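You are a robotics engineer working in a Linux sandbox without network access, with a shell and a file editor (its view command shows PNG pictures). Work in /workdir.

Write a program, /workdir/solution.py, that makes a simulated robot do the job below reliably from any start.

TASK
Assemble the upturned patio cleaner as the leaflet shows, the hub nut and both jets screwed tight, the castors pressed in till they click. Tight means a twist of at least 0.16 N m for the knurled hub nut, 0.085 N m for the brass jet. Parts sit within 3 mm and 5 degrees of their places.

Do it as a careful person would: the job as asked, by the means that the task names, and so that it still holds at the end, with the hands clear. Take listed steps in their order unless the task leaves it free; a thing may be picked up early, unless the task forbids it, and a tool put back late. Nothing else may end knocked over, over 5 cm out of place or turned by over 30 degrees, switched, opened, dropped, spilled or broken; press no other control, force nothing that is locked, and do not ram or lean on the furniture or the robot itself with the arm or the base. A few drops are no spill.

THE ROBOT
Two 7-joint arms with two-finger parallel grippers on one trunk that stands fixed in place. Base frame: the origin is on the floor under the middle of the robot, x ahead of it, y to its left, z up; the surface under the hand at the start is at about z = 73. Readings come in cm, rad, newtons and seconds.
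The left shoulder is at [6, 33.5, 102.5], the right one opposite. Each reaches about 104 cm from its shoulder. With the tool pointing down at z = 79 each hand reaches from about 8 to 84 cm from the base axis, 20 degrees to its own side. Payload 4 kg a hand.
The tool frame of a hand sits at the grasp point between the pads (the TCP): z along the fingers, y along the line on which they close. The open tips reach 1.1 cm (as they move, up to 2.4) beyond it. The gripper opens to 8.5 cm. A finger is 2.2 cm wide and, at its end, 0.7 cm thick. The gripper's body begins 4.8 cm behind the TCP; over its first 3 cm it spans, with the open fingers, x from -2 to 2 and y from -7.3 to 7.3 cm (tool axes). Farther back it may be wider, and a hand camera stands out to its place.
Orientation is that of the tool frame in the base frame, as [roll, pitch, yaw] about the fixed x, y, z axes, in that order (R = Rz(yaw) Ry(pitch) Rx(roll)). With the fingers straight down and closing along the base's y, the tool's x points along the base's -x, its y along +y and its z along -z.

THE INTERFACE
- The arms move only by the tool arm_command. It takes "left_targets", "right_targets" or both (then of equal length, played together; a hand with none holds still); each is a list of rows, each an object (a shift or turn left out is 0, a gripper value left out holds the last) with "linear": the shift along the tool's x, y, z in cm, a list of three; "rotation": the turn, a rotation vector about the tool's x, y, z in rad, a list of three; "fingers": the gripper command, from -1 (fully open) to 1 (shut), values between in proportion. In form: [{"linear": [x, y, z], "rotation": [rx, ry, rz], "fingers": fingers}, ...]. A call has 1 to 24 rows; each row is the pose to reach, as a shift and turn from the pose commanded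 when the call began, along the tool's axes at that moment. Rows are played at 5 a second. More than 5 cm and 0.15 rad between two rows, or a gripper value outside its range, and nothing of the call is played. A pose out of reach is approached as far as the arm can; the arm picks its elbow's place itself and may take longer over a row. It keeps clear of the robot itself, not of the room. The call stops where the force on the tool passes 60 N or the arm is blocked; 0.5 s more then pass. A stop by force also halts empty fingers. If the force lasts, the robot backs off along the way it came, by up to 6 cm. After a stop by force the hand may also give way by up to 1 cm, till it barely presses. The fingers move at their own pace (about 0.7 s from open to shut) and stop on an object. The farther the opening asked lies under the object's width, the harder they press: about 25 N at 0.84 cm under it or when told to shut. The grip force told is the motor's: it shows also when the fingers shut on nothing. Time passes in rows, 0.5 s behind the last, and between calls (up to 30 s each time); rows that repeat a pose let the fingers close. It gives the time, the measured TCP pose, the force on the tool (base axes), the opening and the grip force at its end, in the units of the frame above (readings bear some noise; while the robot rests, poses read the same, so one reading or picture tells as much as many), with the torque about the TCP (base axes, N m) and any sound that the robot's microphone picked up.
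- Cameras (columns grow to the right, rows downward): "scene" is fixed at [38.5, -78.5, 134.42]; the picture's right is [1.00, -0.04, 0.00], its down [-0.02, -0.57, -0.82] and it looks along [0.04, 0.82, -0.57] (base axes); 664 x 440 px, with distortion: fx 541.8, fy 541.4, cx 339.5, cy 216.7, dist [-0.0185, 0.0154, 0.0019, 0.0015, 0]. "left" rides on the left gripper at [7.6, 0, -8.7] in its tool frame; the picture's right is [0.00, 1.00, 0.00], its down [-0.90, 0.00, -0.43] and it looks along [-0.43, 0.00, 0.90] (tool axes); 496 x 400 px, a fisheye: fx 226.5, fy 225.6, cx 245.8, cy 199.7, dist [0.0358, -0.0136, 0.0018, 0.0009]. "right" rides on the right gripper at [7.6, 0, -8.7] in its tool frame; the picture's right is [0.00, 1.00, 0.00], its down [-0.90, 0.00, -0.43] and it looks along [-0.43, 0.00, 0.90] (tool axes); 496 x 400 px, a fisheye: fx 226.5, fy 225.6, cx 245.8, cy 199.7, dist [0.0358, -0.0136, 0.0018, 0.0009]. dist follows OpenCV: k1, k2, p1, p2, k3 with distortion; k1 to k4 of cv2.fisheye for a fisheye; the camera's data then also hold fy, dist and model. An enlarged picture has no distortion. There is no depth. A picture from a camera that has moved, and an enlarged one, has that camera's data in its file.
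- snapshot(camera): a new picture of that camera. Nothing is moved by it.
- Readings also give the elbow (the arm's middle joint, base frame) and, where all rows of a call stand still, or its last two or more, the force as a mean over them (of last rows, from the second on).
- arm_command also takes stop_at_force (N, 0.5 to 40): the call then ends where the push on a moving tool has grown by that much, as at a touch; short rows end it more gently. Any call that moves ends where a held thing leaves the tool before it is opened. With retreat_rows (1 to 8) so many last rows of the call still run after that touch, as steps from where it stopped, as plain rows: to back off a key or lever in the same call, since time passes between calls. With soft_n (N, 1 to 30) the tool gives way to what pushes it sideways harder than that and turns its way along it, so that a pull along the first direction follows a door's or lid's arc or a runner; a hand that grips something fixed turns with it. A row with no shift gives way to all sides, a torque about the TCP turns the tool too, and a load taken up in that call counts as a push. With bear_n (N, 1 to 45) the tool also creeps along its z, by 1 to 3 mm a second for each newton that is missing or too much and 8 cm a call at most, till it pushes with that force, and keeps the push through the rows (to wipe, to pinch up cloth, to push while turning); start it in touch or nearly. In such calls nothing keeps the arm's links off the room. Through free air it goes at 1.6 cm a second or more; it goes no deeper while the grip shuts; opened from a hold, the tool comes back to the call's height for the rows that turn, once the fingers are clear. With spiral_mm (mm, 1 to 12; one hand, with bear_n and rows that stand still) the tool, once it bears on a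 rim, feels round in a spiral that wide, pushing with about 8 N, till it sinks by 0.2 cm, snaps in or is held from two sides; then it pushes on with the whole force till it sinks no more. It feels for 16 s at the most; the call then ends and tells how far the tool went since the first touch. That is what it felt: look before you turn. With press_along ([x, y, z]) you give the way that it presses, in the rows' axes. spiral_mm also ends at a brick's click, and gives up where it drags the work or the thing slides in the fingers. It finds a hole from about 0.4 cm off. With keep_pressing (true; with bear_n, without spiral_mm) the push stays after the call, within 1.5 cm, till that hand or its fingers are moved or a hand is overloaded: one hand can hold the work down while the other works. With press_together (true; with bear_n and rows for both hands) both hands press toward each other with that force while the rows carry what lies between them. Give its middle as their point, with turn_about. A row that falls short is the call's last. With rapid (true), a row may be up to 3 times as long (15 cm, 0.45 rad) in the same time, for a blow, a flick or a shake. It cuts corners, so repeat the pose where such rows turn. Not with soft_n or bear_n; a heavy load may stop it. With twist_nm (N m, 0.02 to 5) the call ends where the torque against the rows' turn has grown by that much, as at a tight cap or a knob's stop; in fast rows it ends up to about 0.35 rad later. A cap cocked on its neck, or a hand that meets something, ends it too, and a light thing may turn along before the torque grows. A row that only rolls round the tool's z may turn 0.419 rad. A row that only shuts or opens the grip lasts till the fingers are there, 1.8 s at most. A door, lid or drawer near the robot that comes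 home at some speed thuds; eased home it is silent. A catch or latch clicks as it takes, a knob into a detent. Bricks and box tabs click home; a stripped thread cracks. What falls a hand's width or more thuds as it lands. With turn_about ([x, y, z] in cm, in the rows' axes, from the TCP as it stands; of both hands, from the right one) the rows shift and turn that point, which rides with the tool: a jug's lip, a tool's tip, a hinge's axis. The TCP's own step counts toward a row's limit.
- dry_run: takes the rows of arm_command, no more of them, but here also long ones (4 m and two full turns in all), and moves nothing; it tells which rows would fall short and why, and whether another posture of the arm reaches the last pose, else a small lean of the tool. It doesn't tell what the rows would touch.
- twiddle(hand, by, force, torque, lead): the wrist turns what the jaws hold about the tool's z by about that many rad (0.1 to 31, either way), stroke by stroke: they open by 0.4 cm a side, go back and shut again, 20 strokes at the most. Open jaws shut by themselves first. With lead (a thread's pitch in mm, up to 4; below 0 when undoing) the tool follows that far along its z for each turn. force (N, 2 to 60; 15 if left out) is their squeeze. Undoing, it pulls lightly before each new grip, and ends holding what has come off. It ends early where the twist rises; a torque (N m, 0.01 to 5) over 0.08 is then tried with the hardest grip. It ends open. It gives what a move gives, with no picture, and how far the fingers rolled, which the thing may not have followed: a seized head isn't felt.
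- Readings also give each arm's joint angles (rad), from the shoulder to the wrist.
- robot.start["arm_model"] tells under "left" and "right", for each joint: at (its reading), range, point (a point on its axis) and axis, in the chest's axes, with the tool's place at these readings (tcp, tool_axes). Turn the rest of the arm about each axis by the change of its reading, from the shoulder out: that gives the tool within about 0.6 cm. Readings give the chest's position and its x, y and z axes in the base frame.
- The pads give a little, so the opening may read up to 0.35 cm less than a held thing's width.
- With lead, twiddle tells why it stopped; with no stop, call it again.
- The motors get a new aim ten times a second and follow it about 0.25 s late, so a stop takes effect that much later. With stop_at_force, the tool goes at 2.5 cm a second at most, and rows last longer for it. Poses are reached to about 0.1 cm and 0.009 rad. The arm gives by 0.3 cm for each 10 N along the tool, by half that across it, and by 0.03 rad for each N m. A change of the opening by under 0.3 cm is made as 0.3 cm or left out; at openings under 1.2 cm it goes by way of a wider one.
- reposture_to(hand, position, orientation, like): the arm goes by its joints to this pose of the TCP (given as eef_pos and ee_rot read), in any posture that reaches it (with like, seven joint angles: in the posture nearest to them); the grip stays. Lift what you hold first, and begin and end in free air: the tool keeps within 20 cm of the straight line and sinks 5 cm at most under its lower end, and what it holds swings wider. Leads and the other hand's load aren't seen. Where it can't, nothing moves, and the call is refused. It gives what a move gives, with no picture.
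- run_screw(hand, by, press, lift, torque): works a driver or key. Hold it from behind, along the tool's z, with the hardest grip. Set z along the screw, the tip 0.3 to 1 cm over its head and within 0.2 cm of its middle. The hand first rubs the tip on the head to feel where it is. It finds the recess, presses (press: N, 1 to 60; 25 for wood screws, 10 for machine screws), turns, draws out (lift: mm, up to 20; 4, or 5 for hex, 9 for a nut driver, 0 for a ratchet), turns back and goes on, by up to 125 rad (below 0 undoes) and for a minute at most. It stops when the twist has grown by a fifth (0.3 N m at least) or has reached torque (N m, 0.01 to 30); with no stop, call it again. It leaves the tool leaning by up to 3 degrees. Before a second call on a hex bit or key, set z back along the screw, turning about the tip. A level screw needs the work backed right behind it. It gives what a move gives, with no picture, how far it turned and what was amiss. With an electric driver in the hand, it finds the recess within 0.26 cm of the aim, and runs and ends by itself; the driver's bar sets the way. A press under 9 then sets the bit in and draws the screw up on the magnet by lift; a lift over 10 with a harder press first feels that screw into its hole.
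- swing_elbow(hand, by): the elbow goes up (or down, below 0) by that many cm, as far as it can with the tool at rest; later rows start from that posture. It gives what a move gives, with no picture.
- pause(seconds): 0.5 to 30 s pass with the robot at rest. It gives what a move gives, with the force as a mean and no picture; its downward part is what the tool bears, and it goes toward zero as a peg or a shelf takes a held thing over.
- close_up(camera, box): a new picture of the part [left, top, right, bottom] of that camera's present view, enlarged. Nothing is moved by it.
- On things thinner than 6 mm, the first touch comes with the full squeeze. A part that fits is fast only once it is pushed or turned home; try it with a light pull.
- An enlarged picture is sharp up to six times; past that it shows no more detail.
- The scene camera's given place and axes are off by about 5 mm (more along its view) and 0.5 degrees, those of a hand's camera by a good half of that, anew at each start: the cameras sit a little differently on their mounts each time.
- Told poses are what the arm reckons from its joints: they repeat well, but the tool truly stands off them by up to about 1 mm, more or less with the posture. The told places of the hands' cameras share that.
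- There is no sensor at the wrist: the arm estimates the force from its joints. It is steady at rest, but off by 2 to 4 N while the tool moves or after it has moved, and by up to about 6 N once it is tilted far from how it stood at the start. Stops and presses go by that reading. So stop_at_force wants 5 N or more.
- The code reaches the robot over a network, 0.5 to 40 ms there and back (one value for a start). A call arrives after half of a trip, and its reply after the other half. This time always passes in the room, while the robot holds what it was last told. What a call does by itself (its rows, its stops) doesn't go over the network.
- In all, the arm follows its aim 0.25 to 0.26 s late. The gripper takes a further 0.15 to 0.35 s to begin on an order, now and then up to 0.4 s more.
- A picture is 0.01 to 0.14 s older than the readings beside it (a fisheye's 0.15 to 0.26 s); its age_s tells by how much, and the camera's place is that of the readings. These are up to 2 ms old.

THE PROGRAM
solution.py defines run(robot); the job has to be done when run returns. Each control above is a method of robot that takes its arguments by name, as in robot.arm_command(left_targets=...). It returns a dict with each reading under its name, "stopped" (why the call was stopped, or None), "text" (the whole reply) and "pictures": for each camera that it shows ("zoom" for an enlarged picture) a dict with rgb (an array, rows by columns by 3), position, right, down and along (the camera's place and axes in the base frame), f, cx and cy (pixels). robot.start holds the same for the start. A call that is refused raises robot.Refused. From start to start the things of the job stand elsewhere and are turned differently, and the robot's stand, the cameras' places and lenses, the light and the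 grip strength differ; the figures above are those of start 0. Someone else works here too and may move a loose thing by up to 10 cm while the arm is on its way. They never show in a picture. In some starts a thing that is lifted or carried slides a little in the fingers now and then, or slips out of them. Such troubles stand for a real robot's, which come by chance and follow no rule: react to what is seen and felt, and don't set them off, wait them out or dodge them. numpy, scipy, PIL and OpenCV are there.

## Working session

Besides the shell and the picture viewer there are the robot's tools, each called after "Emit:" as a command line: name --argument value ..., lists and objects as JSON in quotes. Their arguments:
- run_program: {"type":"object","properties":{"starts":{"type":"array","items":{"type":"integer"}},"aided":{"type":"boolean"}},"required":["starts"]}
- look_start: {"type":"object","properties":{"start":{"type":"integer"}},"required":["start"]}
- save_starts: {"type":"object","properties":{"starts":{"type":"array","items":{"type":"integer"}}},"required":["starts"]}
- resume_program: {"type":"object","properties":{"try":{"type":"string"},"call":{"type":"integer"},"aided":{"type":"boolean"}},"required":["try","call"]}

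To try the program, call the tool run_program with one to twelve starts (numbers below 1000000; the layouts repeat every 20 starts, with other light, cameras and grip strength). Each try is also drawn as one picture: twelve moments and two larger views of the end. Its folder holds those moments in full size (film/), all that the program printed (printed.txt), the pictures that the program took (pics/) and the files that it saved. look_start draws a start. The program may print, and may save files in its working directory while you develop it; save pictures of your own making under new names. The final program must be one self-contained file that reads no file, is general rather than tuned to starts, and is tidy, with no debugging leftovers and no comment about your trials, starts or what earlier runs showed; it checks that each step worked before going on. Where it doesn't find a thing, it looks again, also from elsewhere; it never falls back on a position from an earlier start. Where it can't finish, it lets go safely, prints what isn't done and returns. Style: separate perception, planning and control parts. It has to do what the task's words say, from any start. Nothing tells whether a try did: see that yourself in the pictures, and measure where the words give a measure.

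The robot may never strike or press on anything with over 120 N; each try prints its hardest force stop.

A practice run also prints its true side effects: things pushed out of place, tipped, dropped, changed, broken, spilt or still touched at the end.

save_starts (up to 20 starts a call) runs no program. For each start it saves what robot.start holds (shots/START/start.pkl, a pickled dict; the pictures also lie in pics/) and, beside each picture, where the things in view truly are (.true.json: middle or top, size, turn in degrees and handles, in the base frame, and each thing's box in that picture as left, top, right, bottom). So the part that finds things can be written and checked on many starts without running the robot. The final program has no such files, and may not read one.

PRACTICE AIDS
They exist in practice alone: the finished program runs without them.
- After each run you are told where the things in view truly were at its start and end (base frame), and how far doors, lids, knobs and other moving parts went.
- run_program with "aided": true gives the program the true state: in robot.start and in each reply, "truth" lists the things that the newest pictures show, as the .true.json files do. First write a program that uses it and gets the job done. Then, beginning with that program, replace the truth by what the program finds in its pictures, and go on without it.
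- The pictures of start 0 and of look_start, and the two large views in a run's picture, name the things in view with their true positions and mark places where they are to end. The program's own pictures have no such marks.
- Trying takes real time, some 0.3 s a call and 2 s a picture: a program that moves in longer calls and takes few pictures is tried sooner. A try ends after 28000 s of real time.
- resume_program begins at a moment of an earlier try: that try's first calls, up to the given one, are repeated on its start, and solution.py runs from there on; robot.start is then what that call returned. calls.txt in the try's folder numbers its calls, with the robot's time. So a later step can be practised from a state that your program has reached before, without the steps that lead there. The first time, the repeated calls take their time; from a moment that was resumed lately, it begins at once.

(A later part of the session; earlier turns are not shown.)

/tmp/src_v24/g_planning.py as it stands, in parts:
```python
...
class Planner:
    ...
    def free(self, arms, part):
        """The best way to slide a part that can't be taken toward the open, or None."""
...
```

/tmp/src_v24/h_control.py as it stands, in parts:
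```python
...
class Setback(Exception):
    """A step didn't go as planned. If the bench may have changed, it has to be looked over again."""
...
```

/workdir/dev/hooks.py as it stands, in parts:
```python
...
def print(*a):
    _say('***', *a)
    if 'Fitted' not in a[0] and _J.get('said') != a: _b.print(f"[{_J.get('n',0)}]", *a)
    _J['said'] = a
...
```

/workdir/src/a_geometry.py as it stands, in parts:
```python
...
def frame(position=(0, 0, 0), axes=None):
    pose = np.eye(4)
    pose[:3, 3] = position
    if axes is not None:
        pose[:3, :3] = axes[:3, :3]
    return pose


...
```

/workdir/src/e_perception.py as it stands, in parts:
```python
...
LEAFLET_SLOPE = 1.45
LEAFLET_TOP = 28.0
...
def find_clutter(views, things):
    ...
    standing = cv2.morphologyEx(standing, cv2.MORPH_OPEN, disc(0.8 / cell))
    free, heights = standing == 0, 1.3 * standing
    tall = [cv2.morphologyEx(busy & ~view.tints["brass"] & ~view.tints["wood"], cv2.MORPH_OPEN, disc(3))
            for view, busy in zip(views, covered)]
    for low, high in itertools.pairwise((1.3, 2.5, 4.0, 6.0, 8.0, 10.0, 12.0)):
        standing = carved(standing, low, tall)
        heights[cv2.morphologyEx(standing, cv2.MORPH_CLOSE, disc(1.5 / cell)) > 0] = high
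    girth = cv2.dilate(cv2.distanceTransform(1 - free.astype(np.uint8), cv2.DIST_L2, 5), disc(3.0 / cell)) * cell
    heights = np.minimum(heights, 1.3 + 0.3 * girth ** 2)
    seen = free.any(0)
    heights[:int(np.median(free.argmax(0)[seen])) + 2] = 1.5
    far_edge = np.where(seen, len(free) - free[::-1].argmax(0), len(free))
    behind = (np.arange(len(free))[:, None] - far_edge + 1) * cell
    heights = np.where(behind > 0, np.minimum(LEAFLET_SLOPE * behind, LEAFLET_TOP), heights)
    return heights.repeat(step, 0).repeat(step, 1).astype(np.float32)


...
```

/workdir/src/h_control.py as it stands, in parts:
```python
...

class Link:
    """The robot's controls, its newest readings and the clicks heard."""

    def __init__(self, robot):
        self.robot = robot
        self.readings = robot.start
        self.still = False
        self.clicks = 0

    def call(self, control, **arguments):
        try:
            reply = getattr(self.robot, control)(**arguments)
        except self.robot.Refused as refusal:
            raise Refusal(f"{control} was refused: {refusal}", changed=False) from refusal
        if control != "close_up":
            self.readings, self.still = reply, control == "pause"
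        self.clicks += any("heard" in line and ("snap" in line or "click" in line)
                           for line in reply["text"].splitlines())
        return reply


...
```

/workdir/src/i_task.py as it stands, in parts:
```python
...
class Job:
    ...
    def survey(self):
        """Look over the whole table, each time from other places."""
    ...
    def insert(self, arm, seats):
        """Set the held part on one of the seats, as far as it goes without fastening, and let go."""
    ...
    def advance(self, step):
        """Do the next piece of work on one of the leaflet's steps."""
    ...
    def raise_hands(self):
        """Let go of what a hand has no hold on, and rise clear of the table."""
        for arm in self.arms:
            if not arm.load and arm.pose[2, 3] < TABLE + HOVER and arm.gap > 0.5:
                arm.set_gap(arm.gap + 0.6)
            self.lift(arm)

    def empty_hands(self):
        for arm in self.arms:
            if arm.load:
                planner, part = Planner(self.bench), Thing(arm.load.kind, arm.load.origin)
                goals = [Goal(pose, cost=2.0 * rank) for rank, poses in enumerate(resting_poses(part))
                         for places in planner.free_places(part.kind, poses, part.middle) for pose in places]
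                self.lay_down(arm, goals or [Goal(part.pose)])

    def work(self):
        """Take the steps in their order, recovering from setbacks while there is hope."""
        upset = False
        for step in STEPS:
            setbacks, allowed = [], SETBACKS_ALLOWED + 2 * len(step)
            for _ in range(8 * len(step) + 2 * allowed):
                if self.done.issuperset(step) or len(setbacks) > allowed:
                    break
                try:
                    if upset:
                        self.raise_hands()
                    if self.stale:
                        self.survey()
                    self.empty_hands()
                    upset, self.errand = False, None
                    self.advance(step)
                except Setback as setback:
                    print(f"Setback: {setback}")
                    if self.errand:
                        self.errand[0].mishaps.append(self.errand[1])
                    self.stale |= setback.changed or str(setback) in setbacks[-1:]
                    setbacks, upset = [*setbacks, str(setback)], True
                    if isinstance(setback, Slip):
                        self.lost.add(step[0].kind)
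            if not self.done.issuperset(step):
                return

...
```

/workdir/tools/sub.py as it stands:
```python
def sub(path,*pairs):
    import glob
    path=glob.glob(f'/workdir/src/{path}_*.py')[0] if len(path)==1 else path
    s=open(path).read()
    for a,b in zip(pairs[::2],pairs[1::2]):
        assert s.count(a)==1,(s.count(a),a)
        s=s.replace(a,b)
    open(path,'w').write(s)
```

```bash
cd /workdir && cat src/a_geometry.py src/f_kinematics.py; sed -n 1,30p src/b_solids.py; cat tools/build.sh
```

```text
import contextlib
import copy
import dataclasses
import functools
import itertools
import math

import cv2
import numpy as np
from scipy.spatial.transform import Rotation

# ======================================================================================
# Geometry
# ======================================================================================

UP = np.array([0.0, 0.0, 1.0])


def unit(vector):
    return vector / np.maximum(np.linalg.norm(vector, axis=-1, keepdims=True), 1e-9)


def rotation(vector):
    return cv2.Rodrigues(np.asarray(vector, float))[0]


def rotation_vector(matrix):
    return Rotation.from_matrix(matrix[:3, :3]).as_rotvec()


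def frame(position=(0, 0, 0), axes=None):
    pose = np.eye(4)
    pose[:3, 3] = position
    if axes is not None:
        pose[:3, :3] = axes[:3, :3]
    return pose


def shift(x=0.0, y=0.0, z=0.0):
    return frame((x, y, z))


def turn(x=0.0, y=0.0, z=0.0):
    return frame(axes=rotation((x, y, z)))


def inverse(pose):
    return frame(-pose[:3, :3].T @ pose[:3, 3], pose[:3, :3].T)


def apply(pose, points):
    return np.asarray(points, float) @ pose[:3, :3].T + pose[:3, 3]


def nudged(pose, step):
    """The pose shifted by step[:3] and turned about its origin by step[3:], in outer axes."""
    return frame(pose[:3, 3] + step[:3], rotation(step[3:]) @ pose[:3, :3])


def difference(pose, origin):
    """The step that nudges origin to pose."""
    return np.r_[pose[:3, 3] - origin[:3, 3], rotation_vector(pose[:3, :3] @ origin[:3, :3].T)]


def distance(pose, other):
    return float(np.linalg.norm(pose[:3, 3] - other[:3, 3]))


def angle_between(pose, other):
    return float(np.linalg.norm(difference(pose, other)[3:]))


def is_near(pose, other, reach, angle):
    return distance(pose, other) < reach and angle_between(pose, other) < angle


def raised(pose, height):
    return shift(z=height) @ pose


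def pointing_down(position, yaw):
    """A tool pose with the fingers straight down; at yaw 0 its camera is on the robot's side."""
    return shift(*position) @ turn(z=yaw) @ turn(y=math.pi)


def heading(vector):
    return math.atan2(vector[1], vector[0])


def level(angle):
    return np.array([math.cos(angle), math.sin(angle), 0.0])


def lean(pose):
    """The angle between a pose's z axis and the vertical."""
    return math.acos(np.clip(pose[2, 2], -1, 1))


def wrap(angle, period=2 * math.pi):
    return (angle + period / 2) % period - period / 2


def swing(start, end):
    """The shortest turn that takes one direction to another."""
    axis = np.cross(start, end)
    size = np.linalg.norm(axis)
    if size < 1e-6:
        axis = np.cross(start, (0.6, 0.8, 0.0))
    return frame(axes=rotation(unit(axis) * math.atan2(size, np.dot(start, end))))


def ring(radius, count, phase=0.0):
    angles = phase + np.arange(count) * 2 * math.pi / count
    return radius * np.c_[np.cos(angles), np.sin(angles)]


def rectangle(half_x, half_y):
    return np.array([(half_x, half_y), (-half_x, half_y), (-half_x, -half_y), (half_x, -half_y)])


def grid(*axes):
    """All combinations of the given coordinates, one to a row."""
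    return np.stack(np.meshgrid(*axes, indexing="ij"), -1).reshape(-1, len(axes))


def span(low, high, spacing):
    return np.linspace(low, high, math.ceil((high - low) / spacing) + 1)


def box_faces(low, high, spacing):
    """Points on the faces of a box."""
    points = grid(*(span(start, end, spacing) for start, end in zip(low, high)))
    return points[(np.isclose(points, low) | np.isclose(points, high)).any(1)]


# ======================================================================================
# Planning
# ======================================================================================

class Kinematics:
    """One arm's joints. All methods work on many postures at once."""

    def __init__(self, model, chest):
        self.at = np.array(model["at"])
        self.limits = np.array(model["range"])
        self.points = apply(chest, model["point"])
        self.axes = unit(np.array(model["axis"])) @ chest[:3, :3].T
        self.tool = chest @ frame(model["tcp"], Rotation.from_matrix(np.transpose(model["tool_axes"])).as_matrix())
        self.easy = np.array([0.0, 0.6, -0.45, 1.6, 0.3, 1.1, 0.0])

    def forward(self, joints):
        """The tool's poses, and a point on each joint's axis with that axis."""
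        count = len(joints)
        axes, origin = np.tile(np.eye(3), (count, 1, 1)), np.zeros((count, 3))
        points, directions = np.empty((count, 7, 3)), np.empty((count, 7, 3))
        for joint, (point, axis) in enumerate(zip(self.points, self.axes)):
            points[:, joint], directions[:, joint] = axes @ point + origin, axes @ axis
            angle = (joints[:, joint] - self.at[joint])[:, None, None]
            cross = np.cross(np.eye(3), axis)
            axes = axes @ (np.eye(3) + np.sin(angle) * cross + (1 - np.cos(angle)) * (cross @ cross))
            origin = points[:, joint] - axes @ point
        poses = np.tile(np.eye(4), (count, 1, 1))
        poses[:, :3, :3], poses[:, :3, 3] = axes @ self.tool[:3, :3], axes @ self.tool[:3, 3] + origin
        return poses, points, directions

    def margin(self, joints):
        """How far the joint nearest its end is from it."""
        return np.minimum(joints - self.limits[:, 0], self.limits[:, 1] - joints).min(-1)

    def solve(self, targets, start=None):
        """Postures for these poses, and the joints' margins (below 0 where out of reach).

        With a start they are the postures nearest to it, else easy ones with the elbow up.
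        """
        targets = np.asarray(targets)
        joints = np.tile(self.easy, (len(targets), 1)) if start is None else start + np.zeros((len(targets), 1))
        rounds = 36 if start is None else 10
        for remaining in range(rounds, 0, -1):
            poses, points, axes = self.forward(joints)
            error = np.c_[(targets[:, :3, 3] - poses[:, :3, 3]) / 30,
                          Rotation.from_matrix(targets[:, :3, :3] @ poses[:, :3, :3].transpose(0, 2, 1)).as_rotvec()]
            slopes = np.concatenate([np.cross(axes, poses[:, None, :3, 3] - points) / 30, axes], 2)
            drift = np.zeros_like(joints)
            if start is None:
                drift[:, 6] = (error[:, 3:] * axes[:, 6]).sum(1)
                if remaining > 4:
                    squeeze = (np.maximum(self.limits[:, 0] + 0.5 - joints, 0)
                               - np.maximum(joints - self.limits[:, 1] + 0.5, 0))
                    drift += 0.9 * squeeze + (self.easy - joints) * (0, 0.1, 0.2, 0, 0.05, 0, 0)
            remainder = error - np.einsum("nj,njk->nk", drift, slopes)
            gram = slopes.transpose(0, 2, 1) @ slopes + 1e-3 * np.eye(6)
            step = drift + (slopes @ np.linalg.solve(gram, remainder[..., None]))[..., 0]
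            joints[:, :6] += step[:, :6] / np.maximum(1, abs(step[:, :6]).max(1, keepdims=True) / 0.35)
            joints[:, 6] += step[:, 6]
            if start is None:
                joints[:, 6] = wrap(joints[:, 6])
        return joints, np.where(np.linalg.norm(error, axis=1) < 0.01, self.margin(joints), -1.0)




class Section:
    """A filled plane figure that tells quickly whether points lie in it."""

    def __init__(self, outline, hole=None):
        self.low = outline.min(0) - 0.1
        self.cell = max(0.01, np.ptp(outline, axis=0).max() / 800)
        columns, rows = np.ceil((outline.max(0) + 0.1 - self.low) / self.cell).astype(int)
        mask = np.zeros((rows, columns), np.uint8)
        for figure, value in ((outline, 1), (hole, 0)):
            if figure is not None:
                cv2.fillPoly(mask, [np.round((figure - self.low) / self.cell).astype(np.int32)], value)
        self.mask = cv2.erode(mask, np.ones((5, 5), np.uint8)).astype(bool)

    def holds(self, first, second):
        rows, columns = self.mask.shape
        column = np.clip((first - self.low[0]) / self.cell + 0.5, 0, columns - 1).astype(int)
        row = np.clip((second - self.low[1]) / self.cell + 0.5, 0, rows - 1).astype(int)
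        return self.mask[row, column]


def straight_edge(start, end, spacing):
    start, end = np.asarray(start, float), np.asarray(end, float)
    count = max(1, round(np.linalg.norm(end - start) / spacing))
    points = start + np.outer((np.arange(count) + 0.5) / count, end - start)
    return points, np.tile(unit(end - start), (count, 1))


class Lathe:
cd /workdir; cat src/*.py > solution.py; [ "$1" = final ] || cat dev/hooks.py >> solution.py; [ -n "$2" ] && cat $2 >> solution.py; python3 -c "import ast;ast.parse(open('solution.py').read())"; wc -l solution.py
```

```bash
cd /workdir && cat > tools/lint.py <<'E'
import ast,glob,re,collections
src=''.join(open(f).read() for f in sorted(glob.glob('/workdir/src/*.py'))); t=ast.parse(src)
uses=collections.Counter()
for n in ast.walk(t):
    if isinstance(n,ast.Name) and isinstance(n.ctx,ast.Load): uses[n.id]+=1
    if isinstance(n,ast.Attribute) and isinstance(n.ctx,ast.Load): uses[n.attr]+=1
for n in ast.walk(t):
    names=[]
    if isinstance(n,(ast.FunctionDef,ast.ClassDef)): names=[n.name]
    if isinstance(n,ast.Import): names=[a.asname or a.name for a in n.names]
    if isinstance(n,ast.Name) and isinstance(n.ctx,ast.Store): names=[n.id]
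    if isinstance(n,ast.Attribute) and isinstance(n.ctx,ast.Store): names=[n.attr]
    for k in names:
        if not uses[k] and not k.startswith('_') and k!='run': print('unused',k,n.lineno)
    if isinstance(n,ast.FunctionDef):
        loads={m.id for m in ast.walk(n) if isinstance(m,ast.Name) and isinstance(m.ctx,ast.Load)}
        for a in n.args.args:
            if a.arg not in loads and a.arg!='self': print('unused arg',n.name,a.arg)
        for m in ast.walk(n):
            if isinstance(m,ast.Name) and isinstance(m.ctx,ast.Store) and m.id not in loads and m.id!='_': print('unused local',n.name,m.id)
        if n.end_lineno-n.lineno>34: print('long',n.name,n.end_lineno-n.lineno)
for i,l in enumerate(src.split('\n'),1):
    if len(l)>120: print('wide',i,len(l))
    if l!=l.rstrip(): print('trailing',i)
for m in re.finditer(r'\n{4,}',src): print('blanks',src[:m.start()].count('\n')+1)
print([l for l in src.split('\n') if '#' in l and not l.startswith('# ==')])
E
python3 tools/lint.py; grep -n "copy\." src/*.py; sed -n 30,157p src/b_solids.py
```

```text
long find_clutter 36
unused arg edges eye
unused arg edges eye
blanks 288
blanks 756
blanks 1290
['# Geometry', "# What the things look like (cm; z runs up from each part's lowest face as it is fitted)", '# Perception: matching shapes to pictures', '# Perception: finding the things', '# Planning', '# Control', '# The job', '    # Getting about', '    # Looking', '    # Handling', '    # The steps']
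src/b_solids.py:119:        solids = [copy.copy(solid) for solid in self.solids]
class Lathe:
    """A solid turned about z. Its profile lists (radius, z); marks are circles drawn on it."""

    def __init__(self, profile, place=None, marks=()):
        self.profile = np.array(profile, float)
        self.place = np.eye(4) if place is None else place
        self.circles = [corner for corner in list(profile) + list(marks) if corner[0] > 0]
        radius = self.profile[:, 0].max()
        self.bounds = np.array([(-radius, -radius, self.profile[:, 1].min()),
                                (radius, radius, self.profile[:, 1].max())])

    def section(self):
        return Section(np.where(self.profile == 0, (-0.1, 0), self.profile))

    def holds(self, points):
        return self.section.holds(np.hypot(points[..., 0], points[..., 1]), points[..., 2])

    def edges(self, eye, spacing):
        for radius, z in self.circles:
            around = ring(1, max(8, round(2 * math.pi * radius / spacing)))
            yield (np.c_[radius * around, np.full(len(around), z)],
                   np.c_[-around[:, 1], around[:, 0], np.zeros(len(around))])
        for (r0, z0), (r1, z1) in zip(self.profile[:-1], self.profile[1:]):
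            if z1 - z0 < 0.15 or min(r0, r1) <= 0:
                continue
            cosine = (r0 + (r1 - r0) * (eye[2] - z0) / (z1 - z0)) / max(math.hypot(*eye[:2]), 1e-6)
            if abs(cosine) < 0.95:
                for side in (-1, 1):
                    outward = level(heading(eye) + side * math.acos(cosine))
                    yield straight_edge(r0 * outward + z0 * UP, r1 * outward + z1 * UP, spacing)


class Prism:
    """A plane outline, perhaps with a hole, drawn out along z from bottom to top."""

    def __init__(self, outline, bottom, top, place=None, hole=None):
        self.figures = [np.array(figure, float) for figure in (outline, hole) if figure is not None]
        self.place = np.eye(4) if place is None else place
        self.bounds = np.array([(*self.figures[0].min(0), bottom), (*self.figures[0].max(0), top)])

    def section(self):
        return Section(*self.figures)

    def holds(self, points):
        bottom, top = self.bounds[:, 2]
        between = (points[..., 2] > bottom + 0.02) & (points[..., 2] < top - 0.02)
        return between & self.section.holds(points[..., 0], points[..., 1])

    def edges(self, eye, spacing):
        bottom, top = self.bounds[:, 2]
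        for figure in self.figures:
            for corner, following in zip(figure, np.roll(figure, -1, 0)):
                yield straight_edge((*corner, bottom), (*corner, top), spacing)
                for z in (bottom, top):
                    yield straight_edge((*corner, z), (*following, z), spacing)


class Strokes:
    """Straight lines that are seen but hide nothing."""

    def __init__(self, lines):
        self.lines = np.array(lines, float)
        self.place = np.eye(4)
        self.bounds = np.zeros((2, 3))

    def edges(self, eye, spacing):
        for start, end in self.lines:
            yield straight_edge(start, end, spacing)


class Shape:
    """A rigid thing made of solids."""

    def __init__(self, *solids):
        self.solids = solids

    def edges(self, eye, spacing):
        """Points on all creases and on the outlines seen from eye, with their directions."""
        points, tangents = [], []
        for solid in self.solids:
            for along, tangent in solid.edges(apply(inverse(solid.place), eye), spacing):
                points.append(apply(solid.place, along))
                tangents.append(tangent @ solid.place[:3, :3].T)
        return np.vstack(points), np.vstack(tangents)

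    def placed(self, pose):
        """Copies of its solids, moved by a pose."""
        solids = [copy.copy(solid) for solid in self.solids]
        for solid in solids:
            solid.place = pose @ solid.place
        return solids

    def cloud(self):
        """Points that fill the shape."""
        clouds = [self.edges(100 * UP, 0.15)[0]]
        for solid in self.solids:
            points = grid(*(span(low + 0.05, high - 0.05, 0.16) for low, high in solid.bounds.T if high > low))
            if points.shape[1] == 3:
                clouds.append(apply(solid.place, points[solid.holds(points)]))
        return np.vstack(clouds)

    def holds(self, points):
        return np.any([solid.holds(apply(inverse(solid.place), points)) for solid in self.solids], 0)

    def hides(self, points, eye):
        """Which of the points this shape hides from eye."""
        hidden = np.zeros(len(points), bool)
        for solid in self.solids:
            back = inverse(solid.place)
            start = apply(back, points)
            way = apply(back, eye) - start
            length = np.linalg.norm(way, axis=1)
            way = way / length[:, None]
            crossings = (solid.bounds[:, None] - start) / np.where(abs(way) < 1e-9, 1e-9, way)
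            enter = np.maximum(crossings.min(0).max(1), 0.03)
            leave = np.minimum(crossings.max(0).min(1), length)
            rays = np.flatnonzero((enter < leave) & ~hidden)
            if len(rays):
                depth = (leave - enter)[rays]
                steps = np.linspace(0, 1, int(np.clip(depth.max() / 0.12, 8, 60)))
                reach = enter[rays, None] + depth[:, None] * steps
                hidden[rays] = solid.holds(start[rays, None] + reach[..., None] * way[rays, None]).any(1)
        return hidden
```

```bash
cd /workdir && python3 - <<'E'
import sys,re,glob; sys.path.insert(0,'tools')
from sub import sub
sub('a','import contextlib\n','''"""Assembles the upturned patio cleaner in the leaflet's order: bearing, collar, spray bar, hub nut, jets, castors.

Perception fits edge models of the things to enlarged pictures from the hands' cameras. Planning picks an arm, a
grasp and a way over a height map of the table. Control drives the arms and reports setbacks. The job ties them
together, checks each step by sight, twist or sound, and looks the table over again when something has changed.
Lengths are in cm, angles in rad, and poses are 4 x 4 matrices in the base frame.
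"""

import contextlib
''')
sub('b','class Section:','''# ======================================================================================
# Solids
# ======================================================================================

class Section:''')
sub('e','''    heights = np.minimum(heights, 1.3 + 0.3 * girth ** 2)
    seen = free.any(0)
    heights[:int(np.median(free.argmax(0)[seen])) + 2] = 1.5
    far_edge = np.where(seen, len(free) - free[::-1].argmax(0), len(free))
    behind = (np.arange(len(free))[:, None] - far_edge + 1) * cell
    heights = np.where(behind > 0, np.minimum(LEAFLET_SLOPE * behind, LEAFLET_TOP), heights)
    return heights.repeat(step, 0).repeat(step, 1).astype(np.float32)
''','''    heights = with_borders(np.minimum(heights, 1.3 + 0.3 * girth ** 2), free, cell)
    return heights.repeat(step, 0).repeat(step, 1).astype(np.float32)


def with_borders(heights, free, cell):
    """The heights with a low kerb before the free table's near edge, and the leaflet's slope behind its far one."""
    seen = free.any(0)
    rows = np.arange(len(free))[:, None]
    near_edge = int(np.median(free.argmax(0)[seen])) if seen.any() else 0
    far_edge = np.where(seen, len(free) - free[::-1].argmax(0), len(free))
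    slope = np.minimum(LEAFLET_SLOPE * (rows - far_edge + 1) * cell, LEAFLET_TOP)
    return np.where(slope > 0, slope, np.where(rows < near_edge + 2, 1.5, heights))
''')
sub('h','''class Link:
''','''@contextlib.contextmanager
def errors_as_setbacks():
    """Treat a picture or plan that the arithmetic can't cope with like any other setback."""
    try:
        yield
    except (ArithmeticError, LookupError, ValueError, cv2.error) as error:
        raise Setback(f"no sense could be made of what was seen ({error!r})") from error


class Link:
''')
sub('i','''                try:
                    if upset:
                        self.raise_hands()
                    if self.stale:
                        self.survey()
                    self.empty_hands()
                    upset, self.errand = False, None
                    self.advance(step)
''','''                try:
                    with errors_as_setbacks():
                        if upset:
                            self.raise_hands()
                        if self.stale:
                            self.survey()
                        self.empty_hands()
                        upset, self.errand = False, None
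                        self.advance(step)
''','''            try:
                tidy()
''','''            try:
                with errors_as_setbacks():
                    tidy()
''')
for f in sorted(glob.glob('src/*.py')):
    s=open(f).read().strip('\n')
    s=re.sub(r'\n{4,}','\n\n\n',s)
    open(f,'w').write(('' if 'a_geo' in f else '\n\n')+s+'\n')
E
python3 tools/lint.py | head -8; sh tools/build.sh; cp -r src /tmp/src_v25; python3 tools/sv.py 037_start101:66
```

```text
unused arg edges eye
unused arg edges eye
['# Geometry', '# Solids', "# What the things look like (cm; z runs up from each part's lowest face as it is fitted)", '# Perception: matching shapes to pictures', '# Perception: finding the things', '# Planning', '# Control', '# The job', '    # Getting about', '    # Looking', '    # Handling', '    # The steps']
2693 solution.py
037_start101:66 8 52s deck 0.79 bar 0.68 castor 0.78 bearing 0.72 castor 0.73 castor 0.71 collar 0.83 castor 0.62 nut 0.89 jet 0.60 jet 0.59 LOST []
```

Emit:
run_program --starts '[110,111,112,113,114,115,116,117,118,119]' --aided true

```text
start 110: the program ran to its end; ended at 3257 s after 2100 calls; force stops 0; side effects: none; picture: runs/040_start110/film.png
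truly, at the start (base frame, cm): patio cleaner deck middle [48.0, 8.5, 75.9], turned -90.0 degrees; ball bearing middle [53.3, 29.1, 73.6], turned 139.0 degrees; seal collar middle [29.0, 11.8, 73.4], turned 55.0 degrees; spray bar middle [39.8, 32.3, 73.6], turned -24.0 degrees; knurled hub nut middle [31.8, 4.9, 73.7], turned -57.0 degrees; castor middle [63.1, 12.3, 74.0], turned 86.0 degrees; castor middle [40.8, 23.2, 74.0], turned -2.0 degrees; castor middle [31.6, 18.5, 74.0], turned 113.0 degrees; castor middle [58.2, -17.6, 74.0], turned -117.0 degrees; brass jet middle [44.3, -5.3, 73.8], turned 104.0 degrees; brass jet middle [63.3, -2.1, 73.8], turned -115.0 degrees; grease tin middle [53.5, 42.3, 73.8], turned -75.0 degrees; brown mailer right inner wall middle [38.7, 43.7, 73.1], turned to -0.0 degrees (shut 90.0, open 0.0); brown mailer right lid wing middle [53.4, 51.8, 73.1], turned to 0.0 degrees (shut 90.0, open 0.0); brown mailer right back ear middle [46.0, 51.0, 73.1], turned to 0.0 degrees (shut 90.0, open 0.0); brown mailer right wall top middle [38.7, 46.7, 73.1], turned to -0.0 degrees (shut 90.0, open 0.0)
truly, at the end (base frame, cm): patio cleaner deck middle [47.8, 8.6, 75.9], turned -90.0 degrees; ball bearing middle [47.8, 8.5, 74.8], turned 112.0 degrees; seal collar middle [47.8, 8.5, 75.9], turned 68.0 degrees; spray bar middle [47.8, 8.6, 76.9], turned -90.0 degrees; knurled hub nut middle [47.8, 8.6, 78.3], turned -36.0 degrees; castor middle [63.1, 12.3, 74.0], turned 86.0 degrees; castor middle [33.0, 25.1, 74.0], turned 120.0 degrees; castor middle [37.6, -0.8, 76.9], turned 120.0 degrees; castor middle [58.4, 18.3, 77.0], turned -2.0 degrees; brass jet middle [47.9, 16.4, 77.9], turned 165.0 degrees; brass jet middle [47.8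, 0.8, 77.9], turned -7.0 degrees; alloy pump head middle [36.0, -47.0, 75.5], turned -90.0 degrees; brown mailer right front ear middle [31.4, 51.0, 73.1], turned to -0.0 degrees (shut 90.0, open 0.0); brown mailer right outer wall middle [38.7, 49.8, 73.1], turned to -0.0 degrees (shut 90.0, open 0.0); brown mailer right wall top middle [38.7, 46.7, 73.1], turned to -0.0 degrees (shut 90.0, open 0.0); brown mailer right inner wall middle [38.7, 43.7, 73.1], turned to -0.0 degrees (shut 90.0, open 0.0)
truly, parts that move: brown mailer right inner wall turns from 90 (shut) to 0 (open) degrees: -0 at the start, -0 to -0 on the way, -0 at the end; brown mailer right lid wing turns from 90 (shut) to 0 (open) degrees: 0 at the start, 0 to 0 on the way, 0 at the end; brown mailer right back ear turns from 90 (shut) to 0 (open) degrees: 0 at the start, 0 to 0 on the way, 0 at the end; brown mailer right wall top turns from 90 (shut) to 0 (open) degrees: -0 at the start, -0 to -0 on the way, -0 at the end; brown mailer right outer wall turns from 90 (shut) to 0 (open) degrees: -0 at the start, -0 to -0 on the way, -0 at the end; brown mailer right front ear turns from 90 (shut) to 0 (open) degrees: -0 at the start, -0 to -0 on the way, -0 at the end; brown mailer front wall turns from 90 (shut) to 0 (open) degrees: 0 at the start, 0 to 0 on the way, 0 at the end
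[236] Setback: the brass jet isn't where it was seen
[525] Setback: no brass jet is to be seen
[719] Setback: the castor isn't on its seat
[821] Setback: the castor's seat can't be made out
[1040] Setback: the left hand was stopped: stopped in row 2 (left hand): the force on the tool changed by as much as was asked; the commanded pose now lies on the row's line, as far along as the tool got
[1142] Setback: the castor isn't on its seat
[1263] Setback: the castor's seat can't be made out
[1344] Setback: the castor doesn't sit right
[1370] Setback: the castor's seat can't be made out
[1901] Setback: the left hand was stopped: stopped in row 2 (left hand): the force on the tool changed by as much as was asked; the commanded pose now lies on the row's line, as far along as the tool got
[2098] Setback: the castor doesn't sit right
[2100] Not done: castor, castor, castor, castor

start 111: the program ran to its end; ended at 2951 s after 1845 calls; force stops 0; side effects: none; picture: runs/040_start111/film.png
truly, at the start (base frame, cm): patio cleaner deck middle [42.5, -7.2, 75.9], turned -89.0 degrees; ball bearing middle [40.7, 25.9, 73.6], turned 155.0 degrees; seal collar middle [41.7, 12.8, 73.4], turned 145.0 degrees; spray bar middle [34.3, 20.1, 73.6], turned -2.0 degrees; knurled hub nut middle [30.6, 9.6, 73.7], turned -115.0 degrees; castor middle [46.1, -31.7, 74.0], turned 173.0 degrees; castor middle [24.0, -1.7, 74.0], turned 167.0 degrees; castor middle [27.7, -25.8, 74.0], turned -98.0 degrees; castor middle [38.9, -31.2, 74.0], turned -163.0 degrees; brass jet middle [25.0, -7.8, 73.8], turned 73.0 degrees; brass jet middle [54.4, -22.7, 73.8], turned 3.0 degrees; grease tin middle [48.5, 27.3, 73.8], turned -75.0 degrees; leaflet middle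 [69.3, -3.0, 86.3], turned -95.0 degrees; brown mailer right lid wing middle [48.4, 36.8, 73.1], turned to 0.0 degrees (shut 90.0, open 0.0); brown mailer right inner wall middle [33.7, 28.7, 73.1], turned to -0.0 degrees (shut 90.0, open 0.0); brown mailer right back ear middle [41.0, 36.0, 73.1], turned to 0.0 degrees (shut 90.0, open 0.0)
truly, at the end (base frame, cm): patio cleaner deck middle [42.6, -7.2, 75.9], turned -89.0 degrees; ball bearing middle [42.6, -7.2, 74.8], turned 120.0 degrees; seal collar middle [42.6, -7.2, 75.9], turned 129.0 degrees; spray bar middle [42.6, -7.2, 76.9], turned 91.0 degrees; knurled hub nut middle [42.6, -7.2, 78.3], turned -35.0 degrees; castor middle [52.8, 2.7, 76.9], turned -16.0 degrees; castor middle [52.7, -17.5, 76.9], turned -89.0 degrees; castor middle [55.0, 20.0, 74.0], turned 0.0 degrees; castor middle [41.4, 16.9, 74.1], turned -110.0 degrees; brass jet middle [42.8, -15.0, 77.9], turned -29.0 degrees; brass jet middle [42.4, 0.6, 77.9], turned -164.0 degrees; alloy pump head middle [31.0, -62.0, 75.5], turned -90.0 degrees; seal retainer middle [31.5, -45.2, 73.5], turned -90.0 degrees; brown mailer middle [33.7, 46.5, 73.1], turned -90.0 degrees; seal retainer middle [38.1, -45.7, 73.5], turned -90.0 degrees; brown mailer front wall middle [26.3, 46.5, 73.1], turned to 0.0 degrees (shut 90.0, open 0.0)
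truly, parts that move: brown mailer right lid wing turns from 90 (shut) to 0 (open) degrees: 0 at the start, 0 to 0 on the way, 0 at the end; brown mailer right inner wall turns from 90 (shut) to 0 (open) degrees: -0 at the start, -0 to -0 on the way, -0 at the end; brown mailer right back ear turns from 90 (shut) to 0 (open) degrees: 0 at the start, 0 to 0 on the way, 0 at the end; brown mailer right wall top turns from 90 (shut) to 0 (open) degrees: -0 at the start, -0 to -0 on the way, -0 at the end; brown mailer right outer wall turns from 90 (shut) to 0 (open) degrees: -0 at the start, -0 to -0 on the way, -0 at the end; brown mailer right front ear turns from 90 (shut) to 0 (open) degrees: -0 at the start, -0 to -0 on the way, -0 at the end; brown mailer lid turns from 90 (shut) to 0 (open) degrees: -0 at the start, -0 to -0 on the way, -0 at the end; brown mailer tuck flap turns from 90 (shut) to 0 (open) degrees: -0 at the start, -0 to -0 on the way, -0 at the end
[74] Setback: the ball bearing isn't where it was seen
[508] Setback: the castor isn't on its seat
[615] Setback: the left hand was stopped: stopped in row 2 (left hand): the force on the tool changed by as much as was asked; the commanded pose now lies on the row's line, as far along as the tool got
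[698] Setback: the castor left the fingers
[809] Setback: the castor doesn't sit right
[916] Setback: the left hand was stopped: stopped in row 2 (left hand): the force on the tool changed by as much as was asked; the commanded pose now lies on the row's line, as far along as the tool got
[1014] Setback: the castor left the fingers
[1113] Setback: the castor's seat can't be made out
[1211] Setback: the castor left the fingers
[1334] Setback: the left hand was stopped: stopped in row 2 (left hand): the force on the tool changed by as much as was asked; the commanded pose now lies on the row's line, as far along as the tool got
[1438] Setback: the castor left the fingers
[1537] Setback: the left hand was stopped: stopped in row 2 (left hand): the force on the tool changed by as much as was asked; the commanded pose now lies on the row's line, as far along as the tool got
[1639] Setback: the castor's seat can't be made out
[1814] Setback: the castor lies otherwise than planned for
[1833] Setback: the castor's seat can't be made out
[1845] Not done: castor, castor, castor

start 112: the program ran to its end; ended at 2803 s after 1736 calls; force stops 0; side effects: none; picture: runs/040_start112/film.png
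truly, at the start (base frame, cm): patio cleaner deck middle [44.4, 3.6, 75.9], turned 178.0 degrees; ball bearing middle [61.5, -4.3, 73.6], turned 102.0 degrees; seal collar middle [63.1, 21.1, 73.4], turned -22.0 degrees; spray bar middle [48.0, 21.2, 73.6], turned -13.0 degrees; knurled hub nut middle [59.2, 5.6, 73.7], turned -101.0 degrees; castor middle [31.1, -20.4, 74.0], turned 28.0 degrees; castor middle [46.1, -14.1, 74.0], turned 60.0 degrees; castor middle [40.5, -25.3, 74.0], turned -72.0 degrees; castor middle [52.8, -22.5, 74.0], turned -131.0 degrees; brass jet middle [59.6, -17.3, 73.8], turned 57.0 degrees; brass jet middle [28.8, -8.0, 73.8], turned 133.0 degrees; grease tin middle [53.5, 32.3, 73.8], turned -75.0 degrees; brown mailer right inner wall middle [38.7, 33.7, 73.1], turned to -0.0 degrees (shut 90.0, open 0.0); brown mailer right wall top middle [38.7, 36.7, 73.1], turned to -0.0 degrees (shut 90.0, open 0.0); cup seal middle [49.8, -33.8, 73.4], turned -90.0 degrees; brown mailer right back ear middle [46.0, 41.0, 73.1], turned to 0.0 degrees (shut 90.0, open 0.0)
truly, at the end (base frame, cm): patio cleaner deck middle [44.4, 3.5, 75.9], turned 178.0 degrees; ball bearing middle [44.4, 3.5, 74.8], turned 119.0 degrees; seal collar middle [44.4, 3.5, 75.9], turned -55.0 degrees; spray bar middle [44.4, 3.5, 76.9], turned -2.0 degrees; knurled hub nut middle [44.4, 3.5, 78.3], turned -114.0 degrees; castor middle [54.5, -6.7, 77.0], turned 3.0 degrees; castor middle [35.2, 14.3, 77.0], turned 58.0 degrees; castor middle [55.3, 13.0, 76.9], turned -3.0 degrees; castor middle [59.0, 19.1, 74.0], turned -149.0 degrees; brass jet middle [36.6, 3.8, 77.9], turned -93.0 degrees; brass jet middle [52.2, 3.3, 77.9], turned 118.0 degrees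; alloy pump head middle [36.0, -57.0, 75.5], turned -90.0 degrees; brown mailer front wall middle [31.3, 51.5, 73.1], turned to 0.0 degrees (shut 90.0, open 0.0); brown mailer middle [38.7, 51.5, 73.1], turned -90.0 degrees; brown mailer right front ear middle [31.4, 41.0, 73.1], turned to -0.0 degrees (shut 90.0, open 0.0); seal retainer middle [36.5, -40.2, 73.5], turned -90.0 degrees
truly, parts that move: brown mailer right inner wall turns from 90 (shut) to 0 (open) degrees: -0 at the start, -0 to -0 on the way, -0 at the end; brown mailer right wall top turns from 90 (shut) to 0 (open) degrees: -0 at the start, -0 to -0 on the way, -0 at the end; brown mailer right back ear turns from 90 (shut) to 0 (open) degrees: 0 at the start, 0 to 0 on the way, 0 at the end; brown mailer right outer wall turns from 90 (shut) to 0 (open) degrees: -0 at the start, -0 to -0 on the way, -0 at the end; brown mailer right front ear turns from 90 (shut) to 0 (open) degrees: -0 at the start, -0 to -0 on the way, -0 at the end; brown mailer right lid wing turns from 90 (shut) to 0 (open) degrees: 0 at the start, 0 to 0 on the way, 0 at the end; brown mailer front wall turns from 90 (shut) to 0 (open) degrees: 0 at the start, 0 to 0 on the way, 0 at the end; brown mailer left front ear turns from 90 (shut) to 0 (open) degrees: -0 at the start, -0 to -0 on the way, -0 at the end
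[334] Setback: the brass jet can't be fitted as it is held
[466] Setback: the castor doesn't sit right
[504] Setback: the castor isn't on its seat
[624] Setback: the right hand was stopped: stopped in row 2 (right hand): the force on the tool changed by as much as was asked; the commanded pose now lies on the row's line, as far along as the tool got
[735] Setback: the castor's seat can't be made out
[860] Setback: the castor isn't on its seat
[983] Setback: the left hand was stopped: stopped in row 2 (left hand): the force on the tool changed by as much as was asked; the commanded pose now lies on the row's line, as far along as the tool got
[1207] Setback: the castor's seat can't be made out
[1319] Setback: the left hand was stopped: stopped in row 2 (left hand): the force on the tool changed by as much as was asked; the commanded pose now lies on the row's line, as far along as the tool got
[1398] Setback: the castor doesn't sit right
[1424] Setback: the castor's seat can't be made out
[1503] Setback: the castor doesn't sit right
[1515] Setback: the castor isn't on its seat
[1615] Setback: the left hand was stopped: stopped in row 2 (left hand): the force on the tool changed by as much as was asked; the commanded pose now lies on the row's line, as far along as the tool got
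[1724] Setback: the castor's seat can't be made out
[1736] Not done: castor, castor, castor, castor

start 113: the program ran to its end; ended at 2014 s after 1210 calls; force stops 0; side effects: none; picture: runs/040_start113/film.png
truly, at the start (base frame, cm): patio cleaner deck middle [48.8, 7.4, 75.9], turned -90.0 degrees; ball bearing middle [53.4, 26.1, 73.6], turned -31.0 degrees; seal collar middle [32.2, 6.8, 73.4], turned 167.0 degrees; spray bar middle [44.6, 34.9, 73.6], turned 11.0 degrees; knurled hub nut middle [32.3, 15.8, 73.7], turned -124.0 degrees; castor middle [35.6, 26.5, 74.0], turned 61.0 degrees; castor middle [31.2, -0.8, 74.0], turned 99.0 degrees; castor middle [57.5, -12.0, 74.0], turned -108.0 degrees; castor middle [32.1, -12.5, 74.0], turned -20.0 degrees; brass jet middle [51.1, -15.9, 73.8], turned -28.0 degrees; brass jet middle [38.2, -13.6, 73.8], turned -88.0 degrees; cup seal middle [42.9, -24.1, 73.4], turned -90.0 degrees; cup seal middle [36.8, -23.6, 73.4], turned -90.0 degrees; cup seal middle [49.8, -23.8, 73.4], turned -90.0 degrees; seal retainer middle [43.1, -30.7, 73.5], turned -90.0 degrees; hollow dowel middle [56.5, -24.0, 73.6], turned -90.0 degrees
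truly, at the end (base frame, cm): patio cleaner deck middle [49.0, 7.6, 75.9], turned -90.0 degrees; ball bearing middle [49.0, 7.5, 74.8], turned -49.0 degrees; seal collar middle [49.0, 7.5, 75.9], turned 179.0 degrees; spray bar middle [49.0, 7.6, 76.9], turned -89.0 degrees; knurled hub nut middle [49.0, 7.6, 78.3], turned -108.0 degrees; castor middle [59.4, 17.1, 77.0], turned -30.0 degrees; castor middle [31.2, -0.8, 74.0], turned 99.0 degrees; castor middle [54.0, -18.0, 74.0], turned -149.0 degrees; castor middle [58.3, -2.4, 77.0], turned -175.0 degrees; brass jet middle [48.8, 15.4, 77.9], turned 167.0 degrees; brass jet middle [49.1, -0.2, 77.9], turned -15.0 degrees; alloy pump head middle [36.0, -47.0, 75.5], turned -90.0 degrees; brown mailer right front ear middle [31.4, 51.0, 73.1], turned to -0.0 degrees (shut 90.0, open 0.0); brown mailer right outer wall middle [38.7, 49.8, 73.1], turned to -0.0 degrees (shut 90.0, open 0.0); brown mailer right wall top middle [38.7, 46.7, 73.1], turned to -0.0 degrees (shut 90.0, open 0.0); brown mailer right inner wall middle [38.7, 43.7, 73.1], turned to -0.0 degrees (shut 90.0, open 0.0)
truly, parts that move: brown mailer right inner wall turns from 90 (shut) to 0 (open) degrees: -0 at the start, -0 to -0 on the way, -0 at the end; brown mailer right wall top turns from 90 (shut) to 0 (open) degrees: -0 at the start, -0 to -0 on the way, -0 at the end; brown mailer right front ear turns from 90 (shut) to 0 (open) degrees: -0 at the start, -0 to -0 on the way, -0 at the end; brown mailer right outer wall turns from 90 (shut) to 0 (open) degrees: -0 at the start, -0 to -0 on the way, -0 at the end; brown mailer right back ear turns from 90 (shut) to 0 (open) degrees: 0 at the start, 0 to 0 on the way, 0 at the end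; brown mailer right lid wing turns from 90 (shut) to 0 (open) degrees: 0 at the start, 0 to 0 on the way, 0 at the end; brown mailer front wall turns from 90 (shut) to 0 (open) degrees: 0 at the start, 0 to 0 on the way, 0 at the end
[324] Setback: the brass jet doesn't sit right
[414] Setback: the castor doesn't sit right
[455] Setback: the castor isn't on its seat
[548] Setback: the castor isn't where it was seen
[661] Setback: the castor isn't on its seat
[735] Setback: the castor doesn't sit right
[739] Setback: the castor lies otherwise than planned for
[785] Setback: the castor's seat can't be made out
[873] Setback: the castor doesn't sit right
[907] Setback: the castor isn't on its seat
[982] Setback: the castor doesn't sit right
[1012] Setback: the left hand was stopped: stopped in row 2 (left hand): the force on the tool changed by as much as was asked; the commanded pose now lies on the row's line, as far along as the tool got
[1098] Setback: the castor doesn't sit right
[1102] Setback: the castor lies otherwise than planned for
[1122] Setback: the castor's seat can't be made out
[1207] Setback: the castor doesn't sit right
[1210] Not done: castor, castor, castor, castor

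start 114: the program ran to its end; ended at 2570 s after 1641 calls; force stops 0; side effects: tp dowel1 tipped; tp dowel1 was pushed out of place; picture: runs/040_start114/film.png
truly, at the start (base frame, cm): patio cleaner deck middle [48.0, 8.5, 75.9], turned -90.0 degrees; ball bearing middle [58.0, 25.8, 73.6], turned 81.0 degrees; seal collar middle [50.6, 25.6, 73.4], turned -77.0 degrees; spray bar middle [42.6, 32.7, 73.6], turned 173.0 degrees; knurled hub nut middle [29.3, 15.5, 73.7], turned 125.0 degrees; castor middle [63.9, -7.3, 74.0], turned -91.0 degrees; castor middle [32.3, -17.4, 74.0], turned -113.0 degrees; castor middle [30.4, -2.0, 74.0], turned 61.0 degrees; castor middle [64.1, 7.2, 74.0], turned -176.0 degrees; brass jet middle [51.9, -14.1, 73.8], turned -150.0 degrees; brass jet middle [39.8, -14.1, 73.8], turned 61.0 degrees; cup seal middle [49.8, -23.8, 73.4], turned -90.0 degrees; hollow dowel middle [56.5, -24.0, 73.6], turned -90.0 degrees; cup seal middle [42.9, -24.1, 73.4], turned -90.0 degrees; seal retainer middle [49.7, -30.4, 73.5], turned -90.0 degrees; hollow dowel middle [56.5, -30.5, 73.6], turned -90.0 degrees
truly, at the end (base frame, cm): patio cleaner deck middle [48.0, 8.5, 75.9], turned -90.0 degrees; ball bearing middle [48.0, 8.4, 74.8], turned 51.0 degrees; seal collar middle [48.0, 8.4, 75.9], turned -99.0 degrees; spray bar middle [48.1, 8.5, 76.9], turned 90.0 degrees; knurled hub nut middle [48.0, 8.5, 78.3], turned 142.0 degrees; castor middle [57.3, -1.6, 77.0], turned -162.0 degrees; castor middle [37.8, -0.9, 77.0], turned 119.0 degrees; castor middle [46.1, -32.7, 74.0], turned 31.0 degrees; castor middle [58.6, 18.2, 76.9], turned -15.0 degrees; brass jet middle [48.0, 0.7, 77.9], turned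 172.0 degrees; brass jet middle [48.1, 16.3, 77.9], turned 180.0 degrees; alloy pump head middle [36.0, -47.0, 75.5], turned -90.0 degrees; brown mailer right front ear middle [31.4, 51.0, 73.1], turned to -0.0 degrees (shut 90.0, open 0.0); brown mailer right outer wall middle [38.7, 49.8, 73.1], turned to -0.0 degrees (shut 90.0, open 0.0); brown mailer right wall top middle [38.7, 46.7, 73.1], turned to -0.0 degrees (shut 90.0, open 0.0); brown mailer right inner wall middle [38.7, 43.7, 73.1], turned to -0.0 degrees (shut 90.0, open 0.0)
truly, parts that move: brown mailer right inner wall turns from 90 (shut) to 0 (open) degrees: -0 at the start, -0 to -0 on the way, -0 at the end; brown mailer right wall top turns from 90 (shut) to 0 (open) degrees: -0 at the start, -0 to -0 on the way, -0 at the end; brown mailer right outer wall turns from 90 (shut) to 0 (open) degrees: -0 at the start, -0 to -0 on the way, -0 at the end; brown mailer right front ear turns from 90 (shut) to 0 (open) degrees: -0 at the start, -0 to -0 on the way, -0 at the end; brown mailer right back ear turns from 90 (shut) to 0 (open) degrees: 0 at the start, 0 to 0 on the way, 0 at the end; brown mailer right lid wing turns from 90 (shut) to 0 (open) degrees: 0 at the start, 0 to 0 on the way, 0 at the end; brown mailer front wall turns from 90 (shut) to 0 (open) degrees: 0 at the start, 0 to 0 on the way, 0 at the end
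[313] Setback: the brass jet's seat can't be made out
[505] Setback: the castor isn't on its seat
[601] Setback: the castor doesn't sit right
[986] Setback: the castor's seat can't be made out
[1101] Setback: the left hand was stopped: stopped in row 2 (left hand): the force on the tool changed by as much as was asked; the commanded pose now lies on the row's line, as far along as the tool got
[1210] Setback: the castor's seat can't be made out
[1388] Setback: something lies where the castor was to go
[1463] Setback: the castor lies otherwise than planned for
[1515] Setback: the castor isn't on its seat
[1591] Setback: the castor doesn't sit right
[1638] Setback: the castor left the fingers
[1641] Not done: castor, castor, castor, castor

start 115: the program ran to its end; ended at 2657 s after 1681 calls; force stops 0; side effects: none; picture: runs/040_start115/film.png
truly, at the start (base frame, cm): patio cleaner deck middle [47.6, -2.1, 75.9], turned -93.0 degrees; ball bearing middle [54.0, 14.4, 73.6], turned -115.0 degrees; seal collar middle [42.0, 24.8, 73.4], turned 145.0 degrees; spray bar middle [29.1, 16.2, 73.6], turned -100.0 degrees; knurled hub nut middle [62.8, 10.8, 73.7], turned -110.0 degrees; castor middle [42.1, 17.2, 74.0], turned -131.0 degrees; castor middle [29.7, -3.7, 74.0], turned 96.0 degrees; castor middle [30.6, -24.5, 74.0], turned 2.0 degrees; castor middle [52.6, -26.7, 74.0], turned -98.0 degrees; brass jet middle [64.1, -18.1, 73.8], turned -3.0 degrees; brass jet middle [63.7, -1.2, 73.8], turned -146.0 degrees; cup seal middle [49.8, -33.8, 73.4], turned -90.0 degrees; hollow dowel middle [56.5, -34.0, 73.6], turned -90.0 degrees; cup seal middle [42.9, -34.1, 73.4], turned -90.0 degrees; cup seal middle [36.8, -33.6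, 73.4], turned -90.0 degrees; seal retainer middle [49.7, -40.4, 73.5], turned -90.0 degrees
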